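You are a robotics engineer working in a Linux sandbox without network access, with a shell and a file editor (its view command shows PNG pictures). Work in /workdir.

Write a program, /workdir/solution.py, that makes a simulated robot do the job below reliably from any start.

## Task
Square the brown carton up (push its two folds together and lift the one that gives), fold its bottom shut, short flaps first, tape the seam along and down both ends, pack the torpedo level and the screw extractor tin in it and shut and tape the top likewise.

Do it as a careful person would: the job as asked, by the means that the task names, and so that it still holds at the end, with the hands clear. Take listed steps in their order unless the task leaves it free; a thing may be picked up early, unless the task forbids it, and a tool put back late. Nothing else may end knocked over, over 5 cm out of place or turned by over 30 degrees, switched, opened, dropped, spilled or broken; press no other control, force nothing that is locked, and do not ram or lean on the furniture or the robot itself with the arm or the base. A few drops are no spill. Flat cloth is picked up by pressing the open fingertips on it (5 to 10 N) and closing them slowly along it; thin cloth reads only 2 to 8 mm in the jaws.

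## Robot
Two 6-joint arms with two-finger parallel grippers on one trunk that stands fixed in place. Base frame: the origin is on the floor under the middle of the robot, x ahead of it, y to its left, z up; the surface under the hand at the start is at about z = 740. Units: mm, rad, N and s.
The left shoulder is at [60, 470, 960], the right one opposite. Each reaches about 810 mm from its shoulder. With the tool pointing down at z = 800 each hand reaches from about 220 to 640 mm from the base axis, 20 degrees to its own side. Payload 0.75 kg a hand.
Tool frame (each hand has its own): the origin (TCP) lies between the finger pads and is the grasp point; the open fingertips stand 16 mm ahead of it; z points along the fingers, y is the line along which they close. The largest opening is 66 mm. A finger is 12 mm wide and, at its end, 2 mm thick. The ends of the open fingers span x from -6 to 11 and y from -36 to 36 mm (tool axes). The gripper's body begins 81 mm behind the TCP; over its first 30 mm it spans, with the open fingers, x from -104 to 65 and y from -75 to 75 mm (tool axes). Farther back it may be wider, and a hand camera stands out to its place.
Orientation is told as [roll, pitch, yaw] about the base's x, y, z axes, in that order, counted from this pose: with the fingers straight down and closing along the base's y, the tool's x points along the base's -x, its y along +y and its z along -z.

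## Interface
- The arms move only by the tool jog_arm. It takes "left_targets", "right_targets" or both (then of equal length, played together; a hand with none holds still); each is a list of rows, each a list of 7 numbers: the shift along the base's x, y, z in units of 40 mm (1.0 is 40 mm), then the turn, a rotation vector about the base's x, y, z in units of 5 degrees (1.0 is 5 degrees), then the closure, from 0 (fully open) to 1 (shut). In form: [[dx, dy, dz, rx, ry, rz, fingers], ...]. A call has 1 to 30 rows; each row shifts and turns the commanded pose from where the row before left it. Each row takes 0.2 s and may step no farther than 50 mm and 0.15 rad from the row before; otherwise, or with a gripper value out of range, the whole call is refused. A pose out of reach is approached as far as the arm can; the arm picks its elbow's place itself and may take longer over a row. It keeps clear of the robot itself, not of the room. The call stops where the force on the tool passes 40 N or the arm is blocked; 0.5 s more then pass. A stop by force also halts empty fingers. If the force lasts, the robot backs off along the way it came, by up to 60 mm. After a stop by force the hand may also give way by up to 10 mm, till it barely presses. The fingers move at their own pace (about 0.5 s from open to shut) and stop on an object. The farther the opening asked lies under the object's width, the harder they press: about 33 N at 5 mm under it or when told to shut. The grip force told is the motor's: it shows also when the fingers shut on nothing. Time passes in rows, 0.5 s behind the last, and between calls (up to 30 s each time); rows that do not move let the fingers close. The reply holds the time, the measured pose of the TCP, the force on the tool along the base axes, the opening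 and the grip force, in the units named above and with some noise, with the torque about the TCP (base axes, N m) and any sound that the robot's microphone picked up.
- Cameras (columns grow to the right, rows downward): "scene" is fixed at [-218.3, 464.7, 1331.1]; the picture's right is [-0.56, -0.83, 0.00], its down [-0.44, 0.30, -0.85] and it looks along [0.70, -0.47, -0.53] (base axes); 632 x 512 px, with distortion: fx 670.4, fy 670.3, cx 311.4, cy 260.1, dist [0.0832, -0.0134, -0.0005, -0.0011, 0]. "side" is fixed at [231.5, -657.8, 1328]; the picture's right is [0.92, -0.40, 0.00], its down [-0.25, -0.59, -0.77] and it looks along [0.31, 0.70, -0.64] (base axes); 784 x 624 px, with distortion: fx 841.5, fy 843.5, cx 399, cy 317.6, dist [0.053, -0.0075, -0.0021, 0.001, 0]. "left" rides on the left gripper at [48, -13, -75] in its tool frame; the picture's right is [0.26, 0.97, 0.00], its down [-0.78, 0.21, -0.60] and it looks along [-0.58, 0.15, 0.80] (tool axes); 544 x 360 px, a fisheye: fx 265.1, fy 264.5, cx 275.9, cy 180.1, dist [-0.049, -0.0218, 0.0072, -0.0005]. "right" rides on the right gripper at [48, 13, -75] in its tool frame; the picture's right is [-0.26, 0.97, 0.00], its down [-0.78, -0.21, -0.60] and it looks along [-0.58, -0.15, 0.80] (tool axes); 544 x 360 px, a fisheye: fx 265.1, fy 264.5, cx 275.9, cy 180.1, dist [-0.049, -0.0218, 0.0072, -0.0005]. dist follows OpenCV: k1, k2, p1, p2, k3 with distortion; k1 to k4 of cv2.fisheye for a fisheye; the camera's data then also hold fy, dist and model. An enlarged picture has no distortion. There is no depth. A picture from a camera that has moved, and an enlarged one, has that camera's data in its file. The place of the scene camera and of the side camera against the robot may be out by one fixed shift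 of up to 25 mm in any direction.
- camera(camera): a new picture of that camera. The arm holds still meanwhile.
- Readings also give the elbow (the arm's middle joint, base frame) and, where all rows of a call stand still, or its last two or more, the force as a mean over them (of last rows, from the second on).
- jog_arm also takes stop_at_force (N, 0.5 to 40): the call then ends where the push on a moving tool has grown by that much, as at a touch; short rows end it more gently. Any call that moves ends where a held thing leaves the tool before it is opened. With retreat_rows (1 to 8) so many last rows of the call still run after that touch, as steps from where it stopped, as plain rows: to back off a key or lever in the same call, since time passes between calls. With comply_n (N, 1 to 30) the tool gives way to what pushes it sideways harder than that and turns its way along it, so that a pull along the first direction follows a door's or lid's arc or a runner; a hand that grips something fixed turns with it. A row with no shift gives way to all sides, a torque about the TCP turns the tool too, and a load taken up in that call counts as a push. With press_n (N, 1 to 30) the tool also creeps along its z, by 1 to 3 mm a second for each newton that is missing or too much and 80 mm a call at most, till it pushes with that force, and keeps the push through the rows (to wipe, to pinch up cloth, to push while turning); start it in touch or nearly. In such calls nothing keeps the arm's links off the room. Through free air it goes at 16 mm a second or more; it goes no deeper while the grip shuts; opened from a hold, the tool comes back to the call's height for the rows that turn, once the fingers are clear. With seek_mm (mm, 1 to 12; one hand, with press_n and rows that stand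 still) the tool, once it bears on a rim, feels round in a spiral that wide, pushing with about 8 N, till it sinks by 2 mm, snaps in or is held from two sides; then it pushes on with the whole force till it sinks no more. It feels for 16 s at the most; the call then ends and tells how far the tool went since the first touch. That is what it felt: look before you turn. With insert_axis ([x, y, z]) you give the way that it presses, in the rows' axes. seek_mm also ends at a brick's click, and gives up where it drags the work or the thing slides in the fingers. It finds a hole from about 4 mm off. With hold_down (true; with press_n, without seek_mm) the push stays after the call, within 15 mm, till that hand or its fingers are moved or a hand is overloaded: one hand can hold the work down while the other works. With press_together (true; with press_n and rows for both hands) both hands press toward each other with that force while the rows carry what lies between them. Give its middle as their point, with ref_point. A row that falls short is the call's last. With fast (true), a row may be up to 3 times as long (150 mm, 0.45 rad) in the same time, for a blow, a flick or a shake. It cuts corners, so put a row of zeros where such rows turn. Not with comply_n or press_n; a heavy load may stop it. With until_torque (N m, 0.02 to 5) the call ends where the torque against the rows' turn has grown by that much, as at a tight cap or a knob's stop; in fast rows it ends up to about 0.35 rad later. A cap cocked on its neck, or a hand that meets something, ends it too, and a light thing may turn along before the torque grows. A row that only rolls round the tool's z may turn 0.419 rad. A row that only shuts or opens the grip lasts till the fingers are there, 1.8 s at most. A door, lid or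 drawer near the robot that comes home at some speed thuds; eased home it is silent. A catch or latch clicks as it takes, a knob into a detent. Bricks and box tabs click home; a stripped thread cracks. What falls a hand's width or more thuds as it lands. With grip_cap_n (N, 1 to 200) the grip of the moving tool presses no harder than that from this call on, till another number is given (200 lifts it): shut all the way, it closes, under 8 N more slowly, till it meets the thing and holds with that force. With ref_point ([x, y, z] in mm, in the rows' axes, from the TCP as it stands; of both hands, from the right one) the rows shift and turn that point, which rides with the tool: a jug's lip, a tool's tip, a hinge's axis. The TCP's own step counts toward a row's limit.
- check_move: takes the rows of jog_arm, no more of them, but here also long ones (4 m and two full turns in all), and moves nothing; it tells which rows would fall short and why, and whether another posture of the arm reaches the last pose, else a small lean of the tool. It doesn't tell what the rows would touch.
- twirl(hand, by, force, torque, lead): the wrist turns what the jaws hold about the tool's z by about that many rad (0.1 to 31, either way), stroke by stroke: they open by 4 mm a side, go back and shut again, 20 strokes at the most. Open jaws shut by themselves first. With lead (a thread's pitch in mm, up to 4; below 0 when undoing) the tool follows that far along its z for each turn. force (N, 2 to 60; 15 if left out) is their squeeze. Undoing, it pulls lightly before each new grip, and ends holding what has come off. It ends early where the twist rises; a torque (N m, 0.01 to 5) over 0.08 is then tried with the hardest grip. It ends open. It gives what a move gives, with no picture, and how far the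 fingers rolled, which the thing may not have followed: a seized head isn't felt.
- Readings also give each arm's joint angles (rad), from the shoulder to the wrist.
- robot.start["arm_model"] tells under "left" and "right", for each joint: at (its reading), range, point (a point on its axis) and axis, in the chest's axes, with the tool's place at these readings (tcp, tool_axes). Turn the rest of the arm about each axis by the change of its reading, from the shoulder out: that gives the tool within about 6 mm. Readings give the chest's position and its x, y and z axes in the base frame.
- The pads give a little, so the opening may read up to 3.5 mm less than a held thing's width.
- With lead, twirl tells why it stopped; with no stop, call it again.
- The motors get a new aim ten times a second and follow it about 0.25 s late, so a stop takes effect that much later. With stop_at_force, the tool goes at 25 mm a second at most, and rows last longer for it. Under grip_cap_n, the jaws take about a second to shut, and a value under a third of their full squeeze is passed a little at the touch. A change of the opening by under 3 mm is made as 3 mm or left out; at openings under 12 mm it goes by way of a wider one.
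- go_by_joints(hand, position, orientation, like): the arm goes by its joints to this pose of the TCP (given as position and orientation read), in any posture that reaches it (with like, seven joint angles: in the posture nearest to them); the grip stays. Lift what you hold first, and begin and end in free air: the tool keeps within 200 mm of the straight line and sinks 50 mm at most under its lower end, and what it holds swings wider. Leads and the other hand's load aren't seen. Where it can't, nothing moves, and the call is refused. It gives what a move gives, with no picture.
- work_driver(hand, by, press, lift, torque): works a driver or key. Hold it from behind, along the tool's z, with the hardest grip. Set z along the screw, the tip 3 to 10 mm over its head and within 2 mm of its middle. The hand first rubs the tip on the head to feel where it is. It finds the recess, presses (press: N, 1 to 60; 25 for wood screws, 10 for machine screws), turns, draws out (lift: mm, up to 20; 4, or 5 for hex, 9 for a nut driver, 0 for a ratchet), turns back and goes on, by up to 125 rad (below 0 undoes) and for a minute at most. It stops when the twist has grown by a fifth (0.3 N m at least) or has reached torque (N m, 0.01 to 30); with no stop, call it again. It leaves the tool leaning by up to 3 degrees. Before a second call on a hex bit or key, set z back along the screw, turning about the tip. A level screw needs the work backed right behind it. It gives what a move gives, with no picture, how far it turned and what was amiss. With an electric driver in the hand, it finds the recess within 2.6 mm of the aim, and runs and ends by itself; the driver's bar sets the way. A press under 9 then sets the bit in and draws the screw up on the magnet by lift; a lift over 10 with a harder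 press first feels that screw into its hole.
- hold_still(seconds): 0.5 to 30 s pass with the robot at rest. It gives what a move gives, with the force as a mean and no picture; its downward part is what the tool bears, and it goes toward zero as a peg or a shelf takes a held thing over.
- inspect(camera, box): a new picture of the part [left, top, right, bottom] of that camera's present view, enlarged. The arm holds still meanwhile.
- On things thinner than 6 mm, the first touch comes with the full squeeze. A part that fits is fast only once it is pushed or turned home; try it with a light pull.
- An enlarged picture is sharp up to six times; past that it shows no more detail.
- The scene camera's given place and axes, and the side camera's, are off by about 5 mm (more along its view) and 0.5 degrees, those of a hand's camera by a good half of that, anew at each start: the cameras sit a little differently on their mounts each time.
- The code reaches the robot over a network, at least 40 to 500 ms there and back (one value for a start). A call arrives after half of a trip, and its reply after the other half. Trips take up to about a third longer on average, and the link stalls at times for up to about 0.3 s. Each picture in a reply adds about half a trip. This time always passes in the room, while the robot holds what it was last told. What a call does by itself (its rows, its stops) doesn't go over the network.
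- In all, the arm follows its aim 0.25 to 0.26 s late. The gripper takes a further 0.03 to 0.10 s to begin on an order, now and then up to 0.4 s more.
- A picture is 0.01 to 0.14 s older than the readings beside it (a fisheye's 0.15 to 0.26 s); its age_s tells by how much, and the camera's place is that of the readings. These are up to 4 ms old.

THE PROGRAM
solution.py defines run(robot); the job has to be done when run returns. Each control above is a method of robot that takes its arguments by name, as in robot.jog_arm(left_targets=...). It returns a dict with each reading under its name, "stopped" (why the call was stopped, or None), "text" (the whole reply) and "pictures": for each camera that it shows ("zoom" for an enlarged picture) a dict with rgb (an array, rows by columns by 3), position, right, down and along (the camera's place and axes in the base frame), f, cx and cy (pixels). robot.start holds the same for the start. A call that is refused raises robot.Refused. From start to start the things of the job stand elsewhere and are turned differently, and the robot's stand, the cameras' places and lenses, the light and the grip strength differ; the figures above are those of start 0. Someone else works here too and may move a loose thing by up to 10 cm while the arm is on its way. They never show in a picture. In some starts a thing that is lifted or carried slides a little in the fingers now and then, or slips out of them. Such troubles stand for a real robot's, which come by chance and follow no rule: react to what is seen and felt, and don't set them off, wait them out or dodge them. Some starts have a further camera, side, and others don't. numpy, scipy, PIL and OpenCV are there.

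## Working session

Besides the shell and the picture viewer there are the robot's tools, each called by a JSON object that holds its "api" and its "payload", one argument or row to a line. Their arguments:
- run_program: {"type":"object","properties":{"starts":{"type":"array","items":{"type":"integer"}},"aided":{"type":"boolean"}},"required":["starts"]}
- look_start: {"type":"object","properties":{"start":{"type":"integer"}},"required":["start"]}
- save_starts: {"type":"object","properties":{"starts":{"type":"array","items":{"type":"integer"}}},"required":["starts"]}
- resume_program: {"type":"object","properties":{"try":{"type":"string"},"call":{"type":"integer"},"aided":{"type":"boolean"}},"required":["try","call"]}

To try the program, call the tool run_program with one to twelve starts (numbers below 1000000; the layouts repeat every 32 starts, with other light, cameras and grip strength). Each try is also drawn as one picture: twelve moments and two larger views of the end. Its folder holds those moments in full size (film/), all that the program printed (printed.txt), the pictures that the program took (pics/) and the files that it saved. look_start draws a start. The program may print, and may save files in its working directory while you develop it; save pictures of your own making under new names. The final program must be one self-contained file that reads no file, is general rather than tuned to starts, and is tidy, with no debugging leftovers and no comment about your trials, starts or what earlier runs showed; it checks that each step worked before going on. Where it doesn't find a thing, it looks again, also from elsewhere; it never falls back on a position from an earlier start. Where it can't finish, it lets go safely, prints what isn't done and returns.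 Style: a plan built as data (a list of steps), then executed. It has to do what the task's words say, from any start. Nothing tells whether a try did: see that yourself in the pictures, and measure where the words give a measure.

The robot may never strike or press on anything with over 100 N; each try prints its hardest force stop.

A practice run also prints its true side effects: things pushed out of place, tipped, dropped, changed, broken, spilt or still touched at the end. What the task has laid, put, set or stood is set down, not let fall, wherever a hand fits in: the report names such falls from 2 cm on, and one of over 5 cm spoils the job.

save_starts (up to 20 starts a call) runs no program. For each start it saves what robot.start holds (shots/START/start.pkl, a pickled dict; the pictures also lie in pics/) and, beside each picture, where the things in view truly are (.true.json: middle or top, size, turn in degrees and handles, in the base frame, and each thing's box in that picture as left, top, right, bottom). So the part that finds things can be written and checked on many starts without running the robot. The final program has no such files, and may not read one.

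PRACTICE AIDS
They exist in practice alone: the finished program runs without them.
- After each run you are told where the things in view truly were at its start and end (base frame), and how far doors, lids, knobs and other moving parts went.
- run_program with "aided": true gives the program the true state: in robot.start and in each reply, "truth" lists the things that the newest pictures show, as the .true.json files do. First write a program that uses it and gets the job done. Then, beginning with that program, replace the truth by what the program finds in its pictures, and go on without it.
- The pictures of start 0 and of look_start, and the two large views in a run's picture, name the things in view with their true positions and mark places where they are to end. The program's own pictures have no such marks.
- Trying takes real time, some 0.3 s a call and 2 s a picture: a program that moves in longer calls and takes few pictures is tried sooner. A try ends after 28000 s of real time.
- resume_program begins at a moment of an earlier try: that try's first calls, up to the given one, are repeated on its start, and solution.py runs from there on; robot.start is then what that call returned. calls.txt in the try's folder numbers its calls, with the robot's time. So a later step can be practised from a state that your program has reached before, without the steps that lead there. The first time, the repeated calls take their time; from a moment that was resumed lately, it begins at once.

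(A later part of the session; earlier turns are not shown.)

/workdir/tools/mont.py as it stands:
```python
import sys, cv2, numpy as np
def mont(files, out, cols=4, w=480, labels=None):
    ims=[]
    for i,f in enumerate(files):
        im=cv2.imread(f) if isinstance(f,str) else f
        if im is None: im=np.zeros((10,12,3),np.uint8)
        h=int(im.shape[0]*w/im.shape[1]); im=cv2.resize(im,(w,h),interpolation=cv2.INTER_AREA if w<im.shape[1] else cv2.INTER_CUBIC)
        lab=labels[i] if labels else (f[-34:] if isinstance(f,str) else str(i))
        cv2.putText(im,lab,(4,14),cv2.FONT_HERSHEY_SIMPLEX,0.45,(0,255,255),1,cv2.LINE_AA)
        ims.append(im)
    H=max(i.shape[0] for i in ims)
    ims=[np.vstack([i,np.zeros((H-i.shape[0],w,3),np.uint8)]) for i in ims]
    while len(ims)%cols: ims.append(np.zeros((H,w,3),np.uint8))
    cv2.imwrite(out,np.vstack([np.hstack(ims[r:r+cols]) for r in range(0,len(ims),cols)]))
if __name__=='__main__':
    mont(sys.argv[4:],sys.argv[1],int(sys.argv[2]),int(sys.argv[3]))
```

View /workdir/start0/pics/000_side.png

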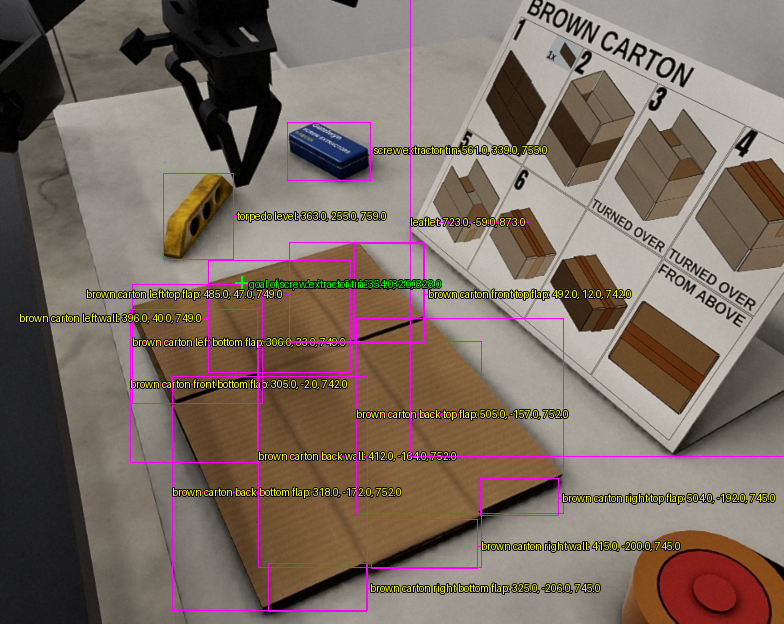

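```bash
cd /workdir && for r in 058 059 060 061; do echo $r; ls runs/${r}*/pics | grep png | grep -v "^000" | tr '\n' ' '; echo; done; cat $(find runs/061* -name log.txt) | cut -c1-200 | head -60; ls runs/061*; cat runs/061*/pics/*left.json | head -30
```

```text
058
117_side.png 120_side.png 122_side.png 124_side.png 126_side.png 136_side.png 140_side.png 142_left.png 143_right.png 148_side.png 152_side.png 155_side.png 157_side.png 161_right.png 166_side.png 169_side.png 173_side.png 177_side.png 178_left.png 179_right.png 181_side.png 183_side.png 185_side.png 187_side.png 189_side.png 190_left.png 194_side.png 197_side.png 198_left.png 201_side.png 203_side.png 205_side.png 207_side.png 208_scene.png 210_side.png 212_side.png 213_scene.png 215_side.png 216_scene.png 218_side.png 219_scene.png 223_side.png 226_side.png 
059
175_side.png 181_side.png 
060
176_side.png 181_side.png 184_side.png 185_left.png 186_right.png 188_side.png 191_side.png 193_side.png 195_side.png 197_side.png 198_left.png 200_side.png 201_left.png 205_side.png 208_side.png 209_left.png 211_side.png 213_side.png 216_side.png 218_side.png 220_side.png 222_side.png 223_scene.png 224_left.png 226_side.png 228_side.png 229_scene.png 231_side.png 232_scene.png 234_side.png 235_scene.png 237_side.png 238_scene.png 
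061
218_side.png 220_side.png 222_side.png 224_side.png 226_side.png 227_scene.png 229_side.png 231_side.png 233_side.png 234_scene.png 236_side.png 237_scene.png 239_side.png 240_scene.png 242_side.png 243_scene.png 245_side.png 246_scene.png 249_scene.png 250_zoom.png 
(118, 12, 55) t=299/2 | r (167 19 1071) e (-8 6 -6) (-3 -1 2) F (-3 18 -1) w 21.8 
     inhand (2 -3 4) (0 0 1) carton (-2 2) -1 true (0 123 11) lean 58 side -2 steer -4 [90.2, 90.3, 0.4, 1.2]
(142, 8, 55) t=301/10 | r (145 28 1074) e (-8 4 1) (-2 -1 3) F (5 -16 -8) w 21.8 
     inhand (2 -2 2) (0 1 1) carton (-2 2) -1 true (2 148 12) lean 57 side -1 steer -5 [90.2, 90.3, 0.4, 1.2]
(140, -16, 55) t=303/17 | r (152 23 1055) e (-3 -1 7) (-2 -1 2) F (-2 3 2) w 21.8 
     inhand (2 -3 2) (-1 1 1) carton (-2 2) -1 true (-1 138 -6) lean 57 side -1 steer -4 [90.2, 90.3, 0.4, 1.2]
   TEXT ['heard: rip']
(135, -18, 55) t=305/22 | r (164 19 1049) e (4 -2 3) (-1 -1 1) F (-9 21 -3) w 22.4 
     inhand (-1 -17 2) (0 1 -4) carton (-2 2) -1 true (-1 136 -22) lean 53 side -0 steer -2 [90.2, 90.3, 0.4, 1.2]
   TEXT ['heard: rip']
(135, -62, 55) t=307/29 | r (165 14 1010) e (5 -7 7) (-1 -1 0) F (-7 5 2) w 22.7 
     inhand (-1 -21 3) (0 1 -6) carton (-2 1) -1 true (-7 137 -67) lean 51 side 0 steer -2 [90.2, 90.3, 0.4, 1.1]
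   TEXT ['heard: snap']
(135, -62, 42) t=310/36 | r (194 2 1038) e (5 -3 8) (-1 -2 0) F (-4 18 -5) w 22.7 
     inhand (-2 -22 3) (0 1 -6) carton (-2 1) -1 true (-2 139 -61) lean 39 side 1 steer -1 [90.2, 90.3, 0.4, 1.1]
(136, -62, 32) t=312/42 | r (217 -10 1058) e (2 -2 13) (0 -2 0) F (-5 18 0) w 22.7 
     inhand (-1 -22 5) (1 -1 -6) carton (-2 1) -1 true (-3 145 -54) lean 29 side 1 steer 1 [90.2, 90.3, 0.4, 1.1]
(138, -62, 22) t=313/47 | r (240 -24 1072) e (-1 -1 18) (1 -2 0) F (-5 17 3) w 22.7 
     inhand (-1 -21 8) (1 -1 -6) carton (-2 1) -1 true (-4 152 -48) lean 18 side 1 steer 1 [90.2, 90.3, 0.4, 1.2]
(150, -62, 18) t=315/52 | r (239 -23 1069) e (-3 1 12) (0 -2 0) F (-2 0 -9) w 22.4 
     inhand (2 -16 7) (1 -1 -4) carton (-2 1) -1 true (-6 160 -53) lean 16 side -0 steer 0 [90.2, 90.3, 0.4, 1.2]
(150, -80, 18) t=317/59 | r (231 -18 1059) e (-11 6 20) (2 -1 1) F (-4 14 11) w 22.4 
     inhand (2 -13 12) (2 -3 -3) carton (-2 1) -1 true (-6 172 -63) lean 15 side -0 steer 1 [90.2, 90.3, 0.4, 1.2]
(175, -70, 20) t=319/66 | r (211 -9 1061) e (-3 0 13) (0 -2 1) F (0 -15 -9) w 22.1 
     inhand (3 -11 11) (-1 -1 -2) carton (-3 1) -1 true (-9 180 -59) lean 19 side -1 steer -2 [90.2, 90.3, 0.7, 0.9]
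(175, 40, 20) t=322/72 | r (211 -4 1172) e (-3 4 14) (0 -2 1) F (0 -16 -15) w 22.1 
     inhand (2 -12 8) (0 -1 -3) carton (-3 1) -1 true (-1 183 52) lean 19 side 0 steer -2 [90.2, 90.3, 0.7, 0.9]
calls.txt
film
film.png
log.txt
pics
printed.txt
solution.py
state.txtcat: 'runs/061*/pics/*left.json': No such file or directory
```

```bash
cd /workdir && python3 tools/mont.py view/a.png 2 700 runs/058*/pics/142_left.png runs/058*/pics/143_right.png runs/058*/pics/178_left.png runs/060*/pics/185_left.png runs/060*/pics/198_left.png runs/058*/pics/140_side.png; cat $(find runs/060* -name log.txt) | cut -c1-170 | head -40
```

```text
(397 -109 740) 61.604191450741354
   WARN {'right beyond': 15}
before t=259/13 | r (579 -204 1050) e (2 0 1) (0 0 0) F (24 9 0) w 21.8 
     inhand (4 -1 3) (-3 1 0) carton (0 0) 0 true (-1 -155 -65) lean -5 side 1 steer -3 [90.3, 90.3, -0.5, 1.8]
before t=261/18 | r (574 -199 1053) e (0 0 0) (0 0 0) F (16 5 0) w 21.8 
     inhand (3 -1 0) (0 1 -1) carton (0 0) 0 true (3 -151 -62) lean -5 side -0 steer 3 [90.3, 90.3, -0.5, 1.8]
(-135, -62, -5) t=263/26 | r (554 -185 1051) e (-7 7 -3) (-1 0 2) F (18 2 -4) w 22.1 
     inhand (5 8 3) (-2 0 3) carton (0 0) 0 true (0 -134 -67) lean -2 side -1 steer -1 [90.3, 90.3, -0.5, 1.8]
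   TEXT ['heard: rip, rip']
(-135, -5, -5) t=266/32 | r (550 -177 1127) e (-12 15 16) (1 -1 2) F (-20 -10 -15) w 22.1 
     inhand (5 10 1) (0 0 3) carton (0 0) 0 true (12 -129 9) lean -2 side 1 steer 1 [90.3, 90.3, -0.5, 1.8]
(-122, 14, -5) t=268/38 | r (545 -173 1128) e (-5 13 -1) (0 1 1) F (26 9 8) w 21.8 
     inhand (4 2 4) (-2 0 1) carton (0 1) 0 true (6 -111 13) lean -6 side -1 steer -1 [90.3, 90.3, -0.5, 1.8]
   TEXT ['heard: rip']
(-90, 12, -5) t=271/43 | r (520 -166 1125) e (-2 5 -2) (0 1 0) F (17 7 15) w 21.8 
     inhand (4 -3 3) (-2 0 -1) carton (0 1) 0 true (2 -81 12) lean -7 side -1 steer 1 [90.3, 90.3, -0.6, 1.8]
   TEXT ['heard: rip, rip']
(-40, 12, -5) t=273/48 | r (475 -143 1125) e (-3 4 -2) (0 2 0) F (15 7 13) w 21.8 
     inhand (4 -2 0) (0 1 -1) carton (0 1) 0 true (2 -31 11) lean -7 side -1 steer 3 [90.3, 90.3, -0.6, 1.8]
   TEXT ['heard: rip']
(5, 12, -10) t=275/54 | r (449 -130 1121) e (-3 4 -1) (-1 1 0) F (12 7 7) w 21.8 
     inhand (3 -3 0) (0 1 -1) carton (0 1) 0 true (2 11 12) lean -11 side -1 steer 3 [90.3, 90.3, -0.6, 1.8]
shifted t=283/68 | l (402 7 993) e (0 2 4) (1 3 0) F (-16 13 -2) w 66.1 | r (447 -129 1121) e (-5 4 -2) (-1 1 0) F (7 4 6) w 21.8 
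   carton (345 -186 876) yaw -29.0 tilt 90 wall 87.7 bottom LRFB 90 90 90 90 top LRFB 0 0 0 1 gun (447 -141 1070) 157.0 89
pressing t=286/75 | l (398 -27 947) e (0 -3 8) (-1 0 0) F (-8 5 22) w 66.1 | r (447 -129 1121) e (-5 4 -2) (-1 1 0) F (5 4 4) w 21.8 
   carton (345 -186 876) yaw -29.0 tilt 90 wall 87.7 bottom LRFB 90 90 90 90 top LRFB 0 0 0 1 gun (447 -141 1070) 157.0 88
   TEXT ['heard: rip, rip']
(60, 12, 0) t=290/81 | r (371 -88 1130) e (-4 4 -1) (-1 1 1) F (10 9 12) w 21.8 
     inhand (3 -4 1) (0 1 -1) carton (-2 2) -1 true (0 66 12) lean -0 side -1 steer 1 [90.2, 90.3, 0.4, 1.2]
   TEXT ['heard: rip, rip']
(105, 12, 30) t=295/90 | r (239 -17 1118) e (-9 6 -4) (-2 -1 2) F (1 -13 -6) w 21.8 
     inhand (3 -1 4) (-1 0 1) carton (-2 2) -1 true (0 108 11) lean 33 side -1 steer -1 [90.2, 90.3, 0.4, 1.2]
(118, 12, 55) t=298/96 | r (169 19 1072) e (-5 2 -5) (-3 0 2) F (4 -16 -6) w 21.8 
     inhand (2 -1 1) (0 1 1) carton (-2 2) -1 true (3 120 12) lean 58 side 0 steer -2 [90.2, 90.3, 0.4, 1.2]
(135, -12, 60) t=302/102 | r (155 28 1054) e (5 -2 14) (-3 -3 2) F (-4 4 5) w 21.8 
     inhand (1 -5 2) (0 1 0) carton (-2 2) -1 true (5 125 9) lean 64 side 1 steer -2 [90.2, 90.3, 0.4, 1.2]
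(135, -25, 60) t=304/106 | r (166 24 1043) e (16 -6 16) (-4 -4 1) F (-1 4 8) w 22.1 
     inhand (2 2 4) (-1 0 2) carton (-2 2) -1 true (2 105 11) lean 68 side 0 steer -1 [90.2, 90.3, 0.4, 1.2]
   TEXT ['heard: rip']
(135, -62, 60) t=306/109 | r (168 23 1019) e (18 -7 28) (-6 -6 2) F (-2 6 13) w 24.1 
```

View /workdir/view/a.png

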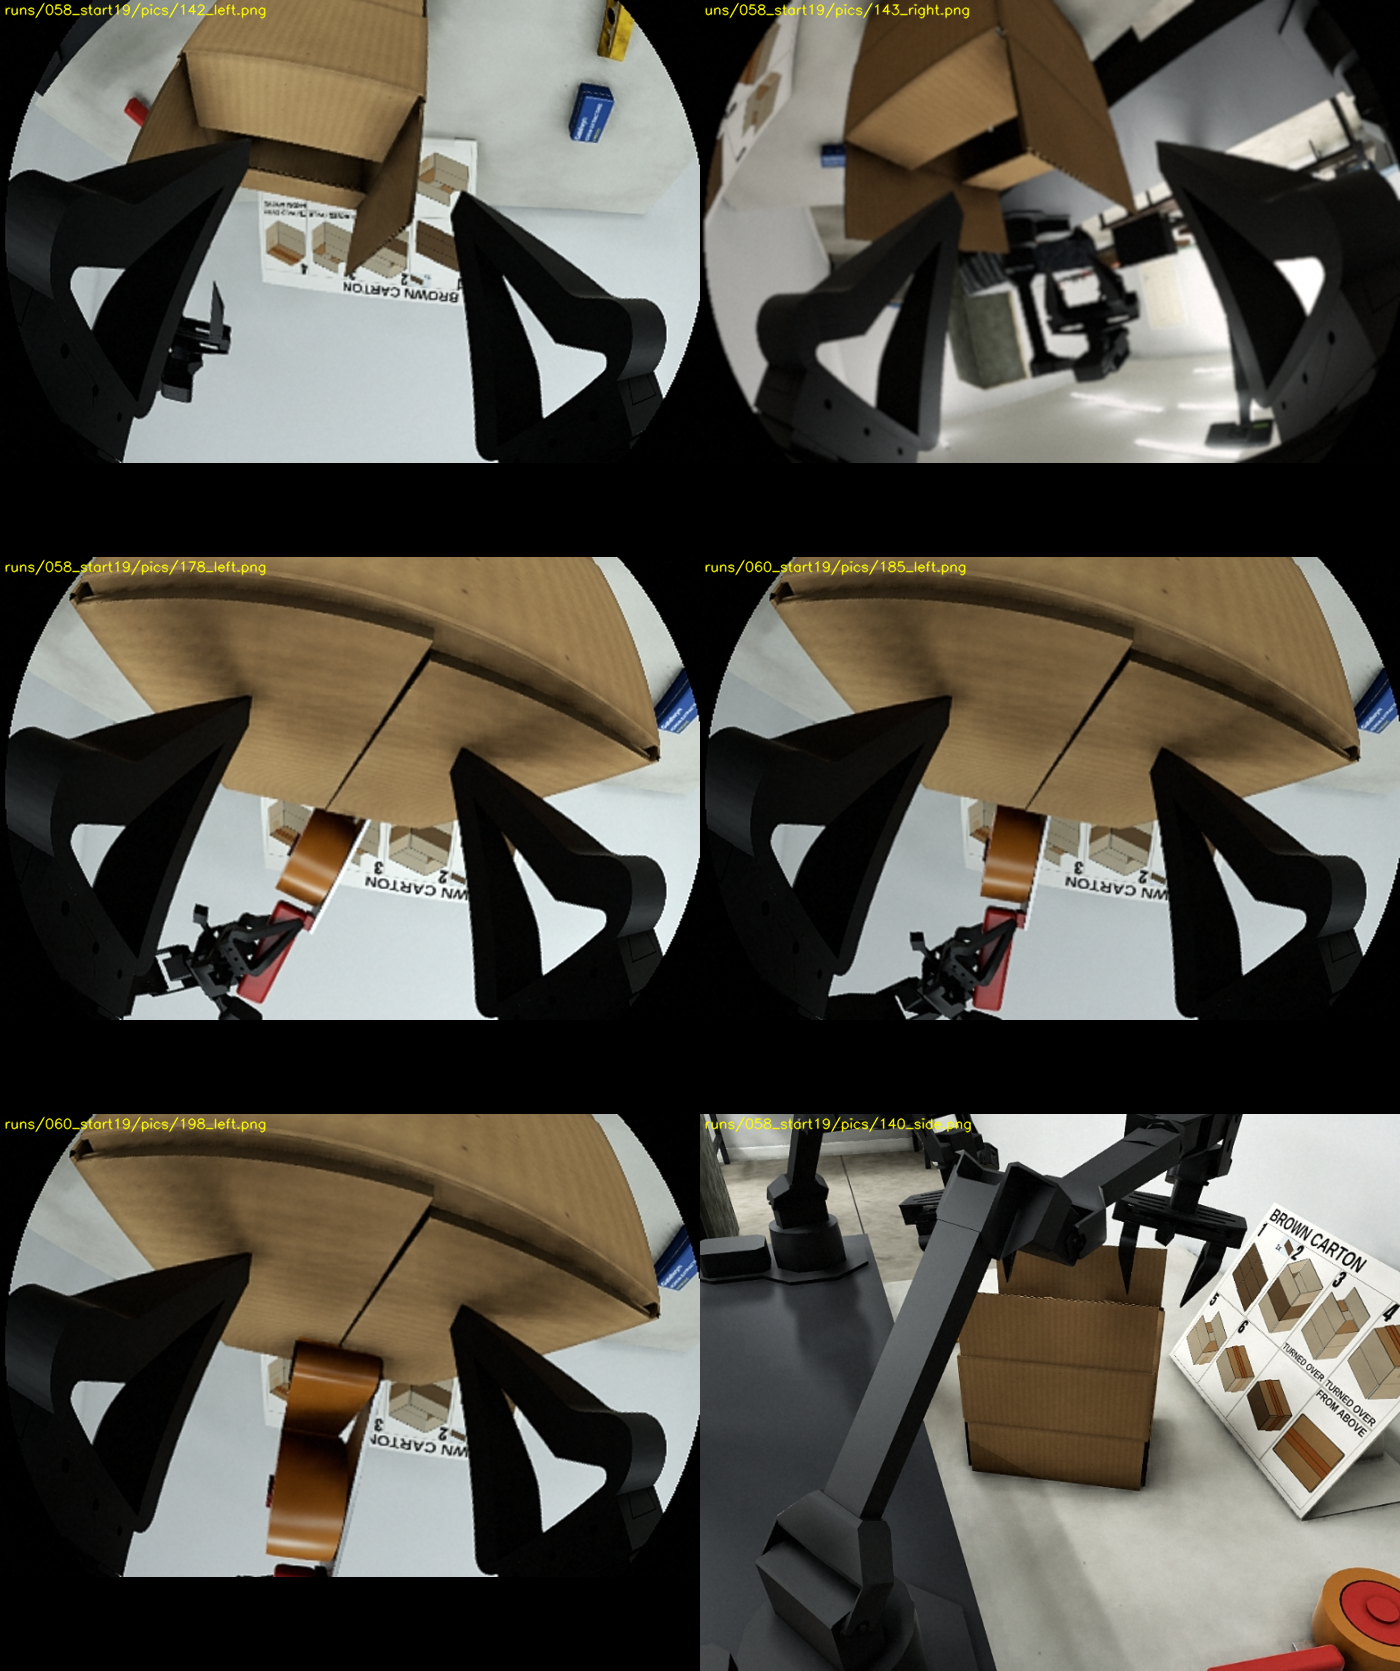

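```bash
cd /workdir && cat $(find runs -name log.txt) runs/*/printed.txt | grep TEXT | sed 's/[0-9]\+/N/g' | cut -c1-260 | sort | uniq -c | sort -rn | head -24; ls runs | tr '\n' ' '; python3 tools/mont.py view/a.png 3 520 shots/{0,3,5,29,9,27}/pics/000_scene.png
```

```text
     27    TEXT ['stopped in row N (right hand): the force on the tool passed its limit at N N (the readings are from after the stop); the commanded pose is now the measured one']
     12    TEXT ['heard: rip']
     10    TEXT ['left hand out of reach, approached as far as the arm can: row N (row N: joint N at its end (N is at the shoulder); short by N.N mm and N.N rad)']
      9    TEXT ['stops so far: N, the hardest at N N']
      8    TEXT ['right hand out of reach, approached as far as the arm can: row N (row N: joint N at its end (N is at the shoulder); short by N.N mm and N.N rad)']
      5    TEXT ['stopped in row N (left hand): the force on the tool passed its limit at N N (the readings are from after the stop); the commanded pose is now the measured one']
      4    TEXT ['left hand out of reach, approached as far as the arm can: row N (row N: the arm is stretched; short by N.N mm and N.N rad)']
      4    TEXT ['heard: rip, rip']
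      2    TEXT ['stopped in row N (left hand): the held thing left the tool; the commanded pose is now the measured one']
      2    TEXT ['heard: snap']
      2    TEXT ["right hand out of reach, approached as far as the arm can: row N (row N: the arm can't take that pose from this posture; short by N.N mm and N.N rad)"]
      1    TEXT ['stops so far: N, the hardest at N N', 'stopped in row N (right hand): the force on the tool passed its limit at N N (the readings are from after the stop); the commanded pose is now the measured one']
      1    TEXT ['stopped in row N (right hand): the held thing left the tool; the commanded pose is now the measured one']
      1    TEXT ['stopped in row N (left hand): the arm was blocked; the commanded pose is now the measured one']
      1    TEXT ['stopped in row N (left hand): the arm was blocked (hand on something outside); the commanded pose is now the measured one']
      1    TEXT ['left hand out of reach, approached as far as the arm can: row N (row N: joint N at its end (N is at the shoulder); short by N.N mm and N.N rad)', 'right hand out of reach, approached as far as the arm can: row N (row N: joint N at its end (N is at th
      1    TEXT ['heard: rip, snap']
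      1    TEXT ["right hand out of reach, approached as far as the arm can: row N (row N: the arm would meet the robot's body; short by N.N mm and N.N rad)"]
003_start28 004_start1 005_start11 006_start25 007_start25 008_start25 009_start25 010_start11 011_start11 012_start11 013_start11 014_start19 015_start19 016_start19 017_start19 018_start19 019_start19 020_start19 021_start19 022_start25 023_start19 024_start19 024_start51 025_start19 026_start19 027_start19 028_start19 029_start19 030_start19 031_start19 032_start19 033_start19 034_start19 035_start19 036_start19 037_start19 038_start19 039_start19 040_start19 041_start19 042_start19 043_start19 044_start19 045_start19 046_start19 047_start19 048_start12 048_start19 048_start7 049_start19 049_start24 050_start19 050_start24 051_start19 051_start24 052_start19 053_start19 054_start19 055_start19 056_start19 057_start19 058_start19 059_start19 060_start19 061_start19 062_start19 063_start19 064_start19 
```

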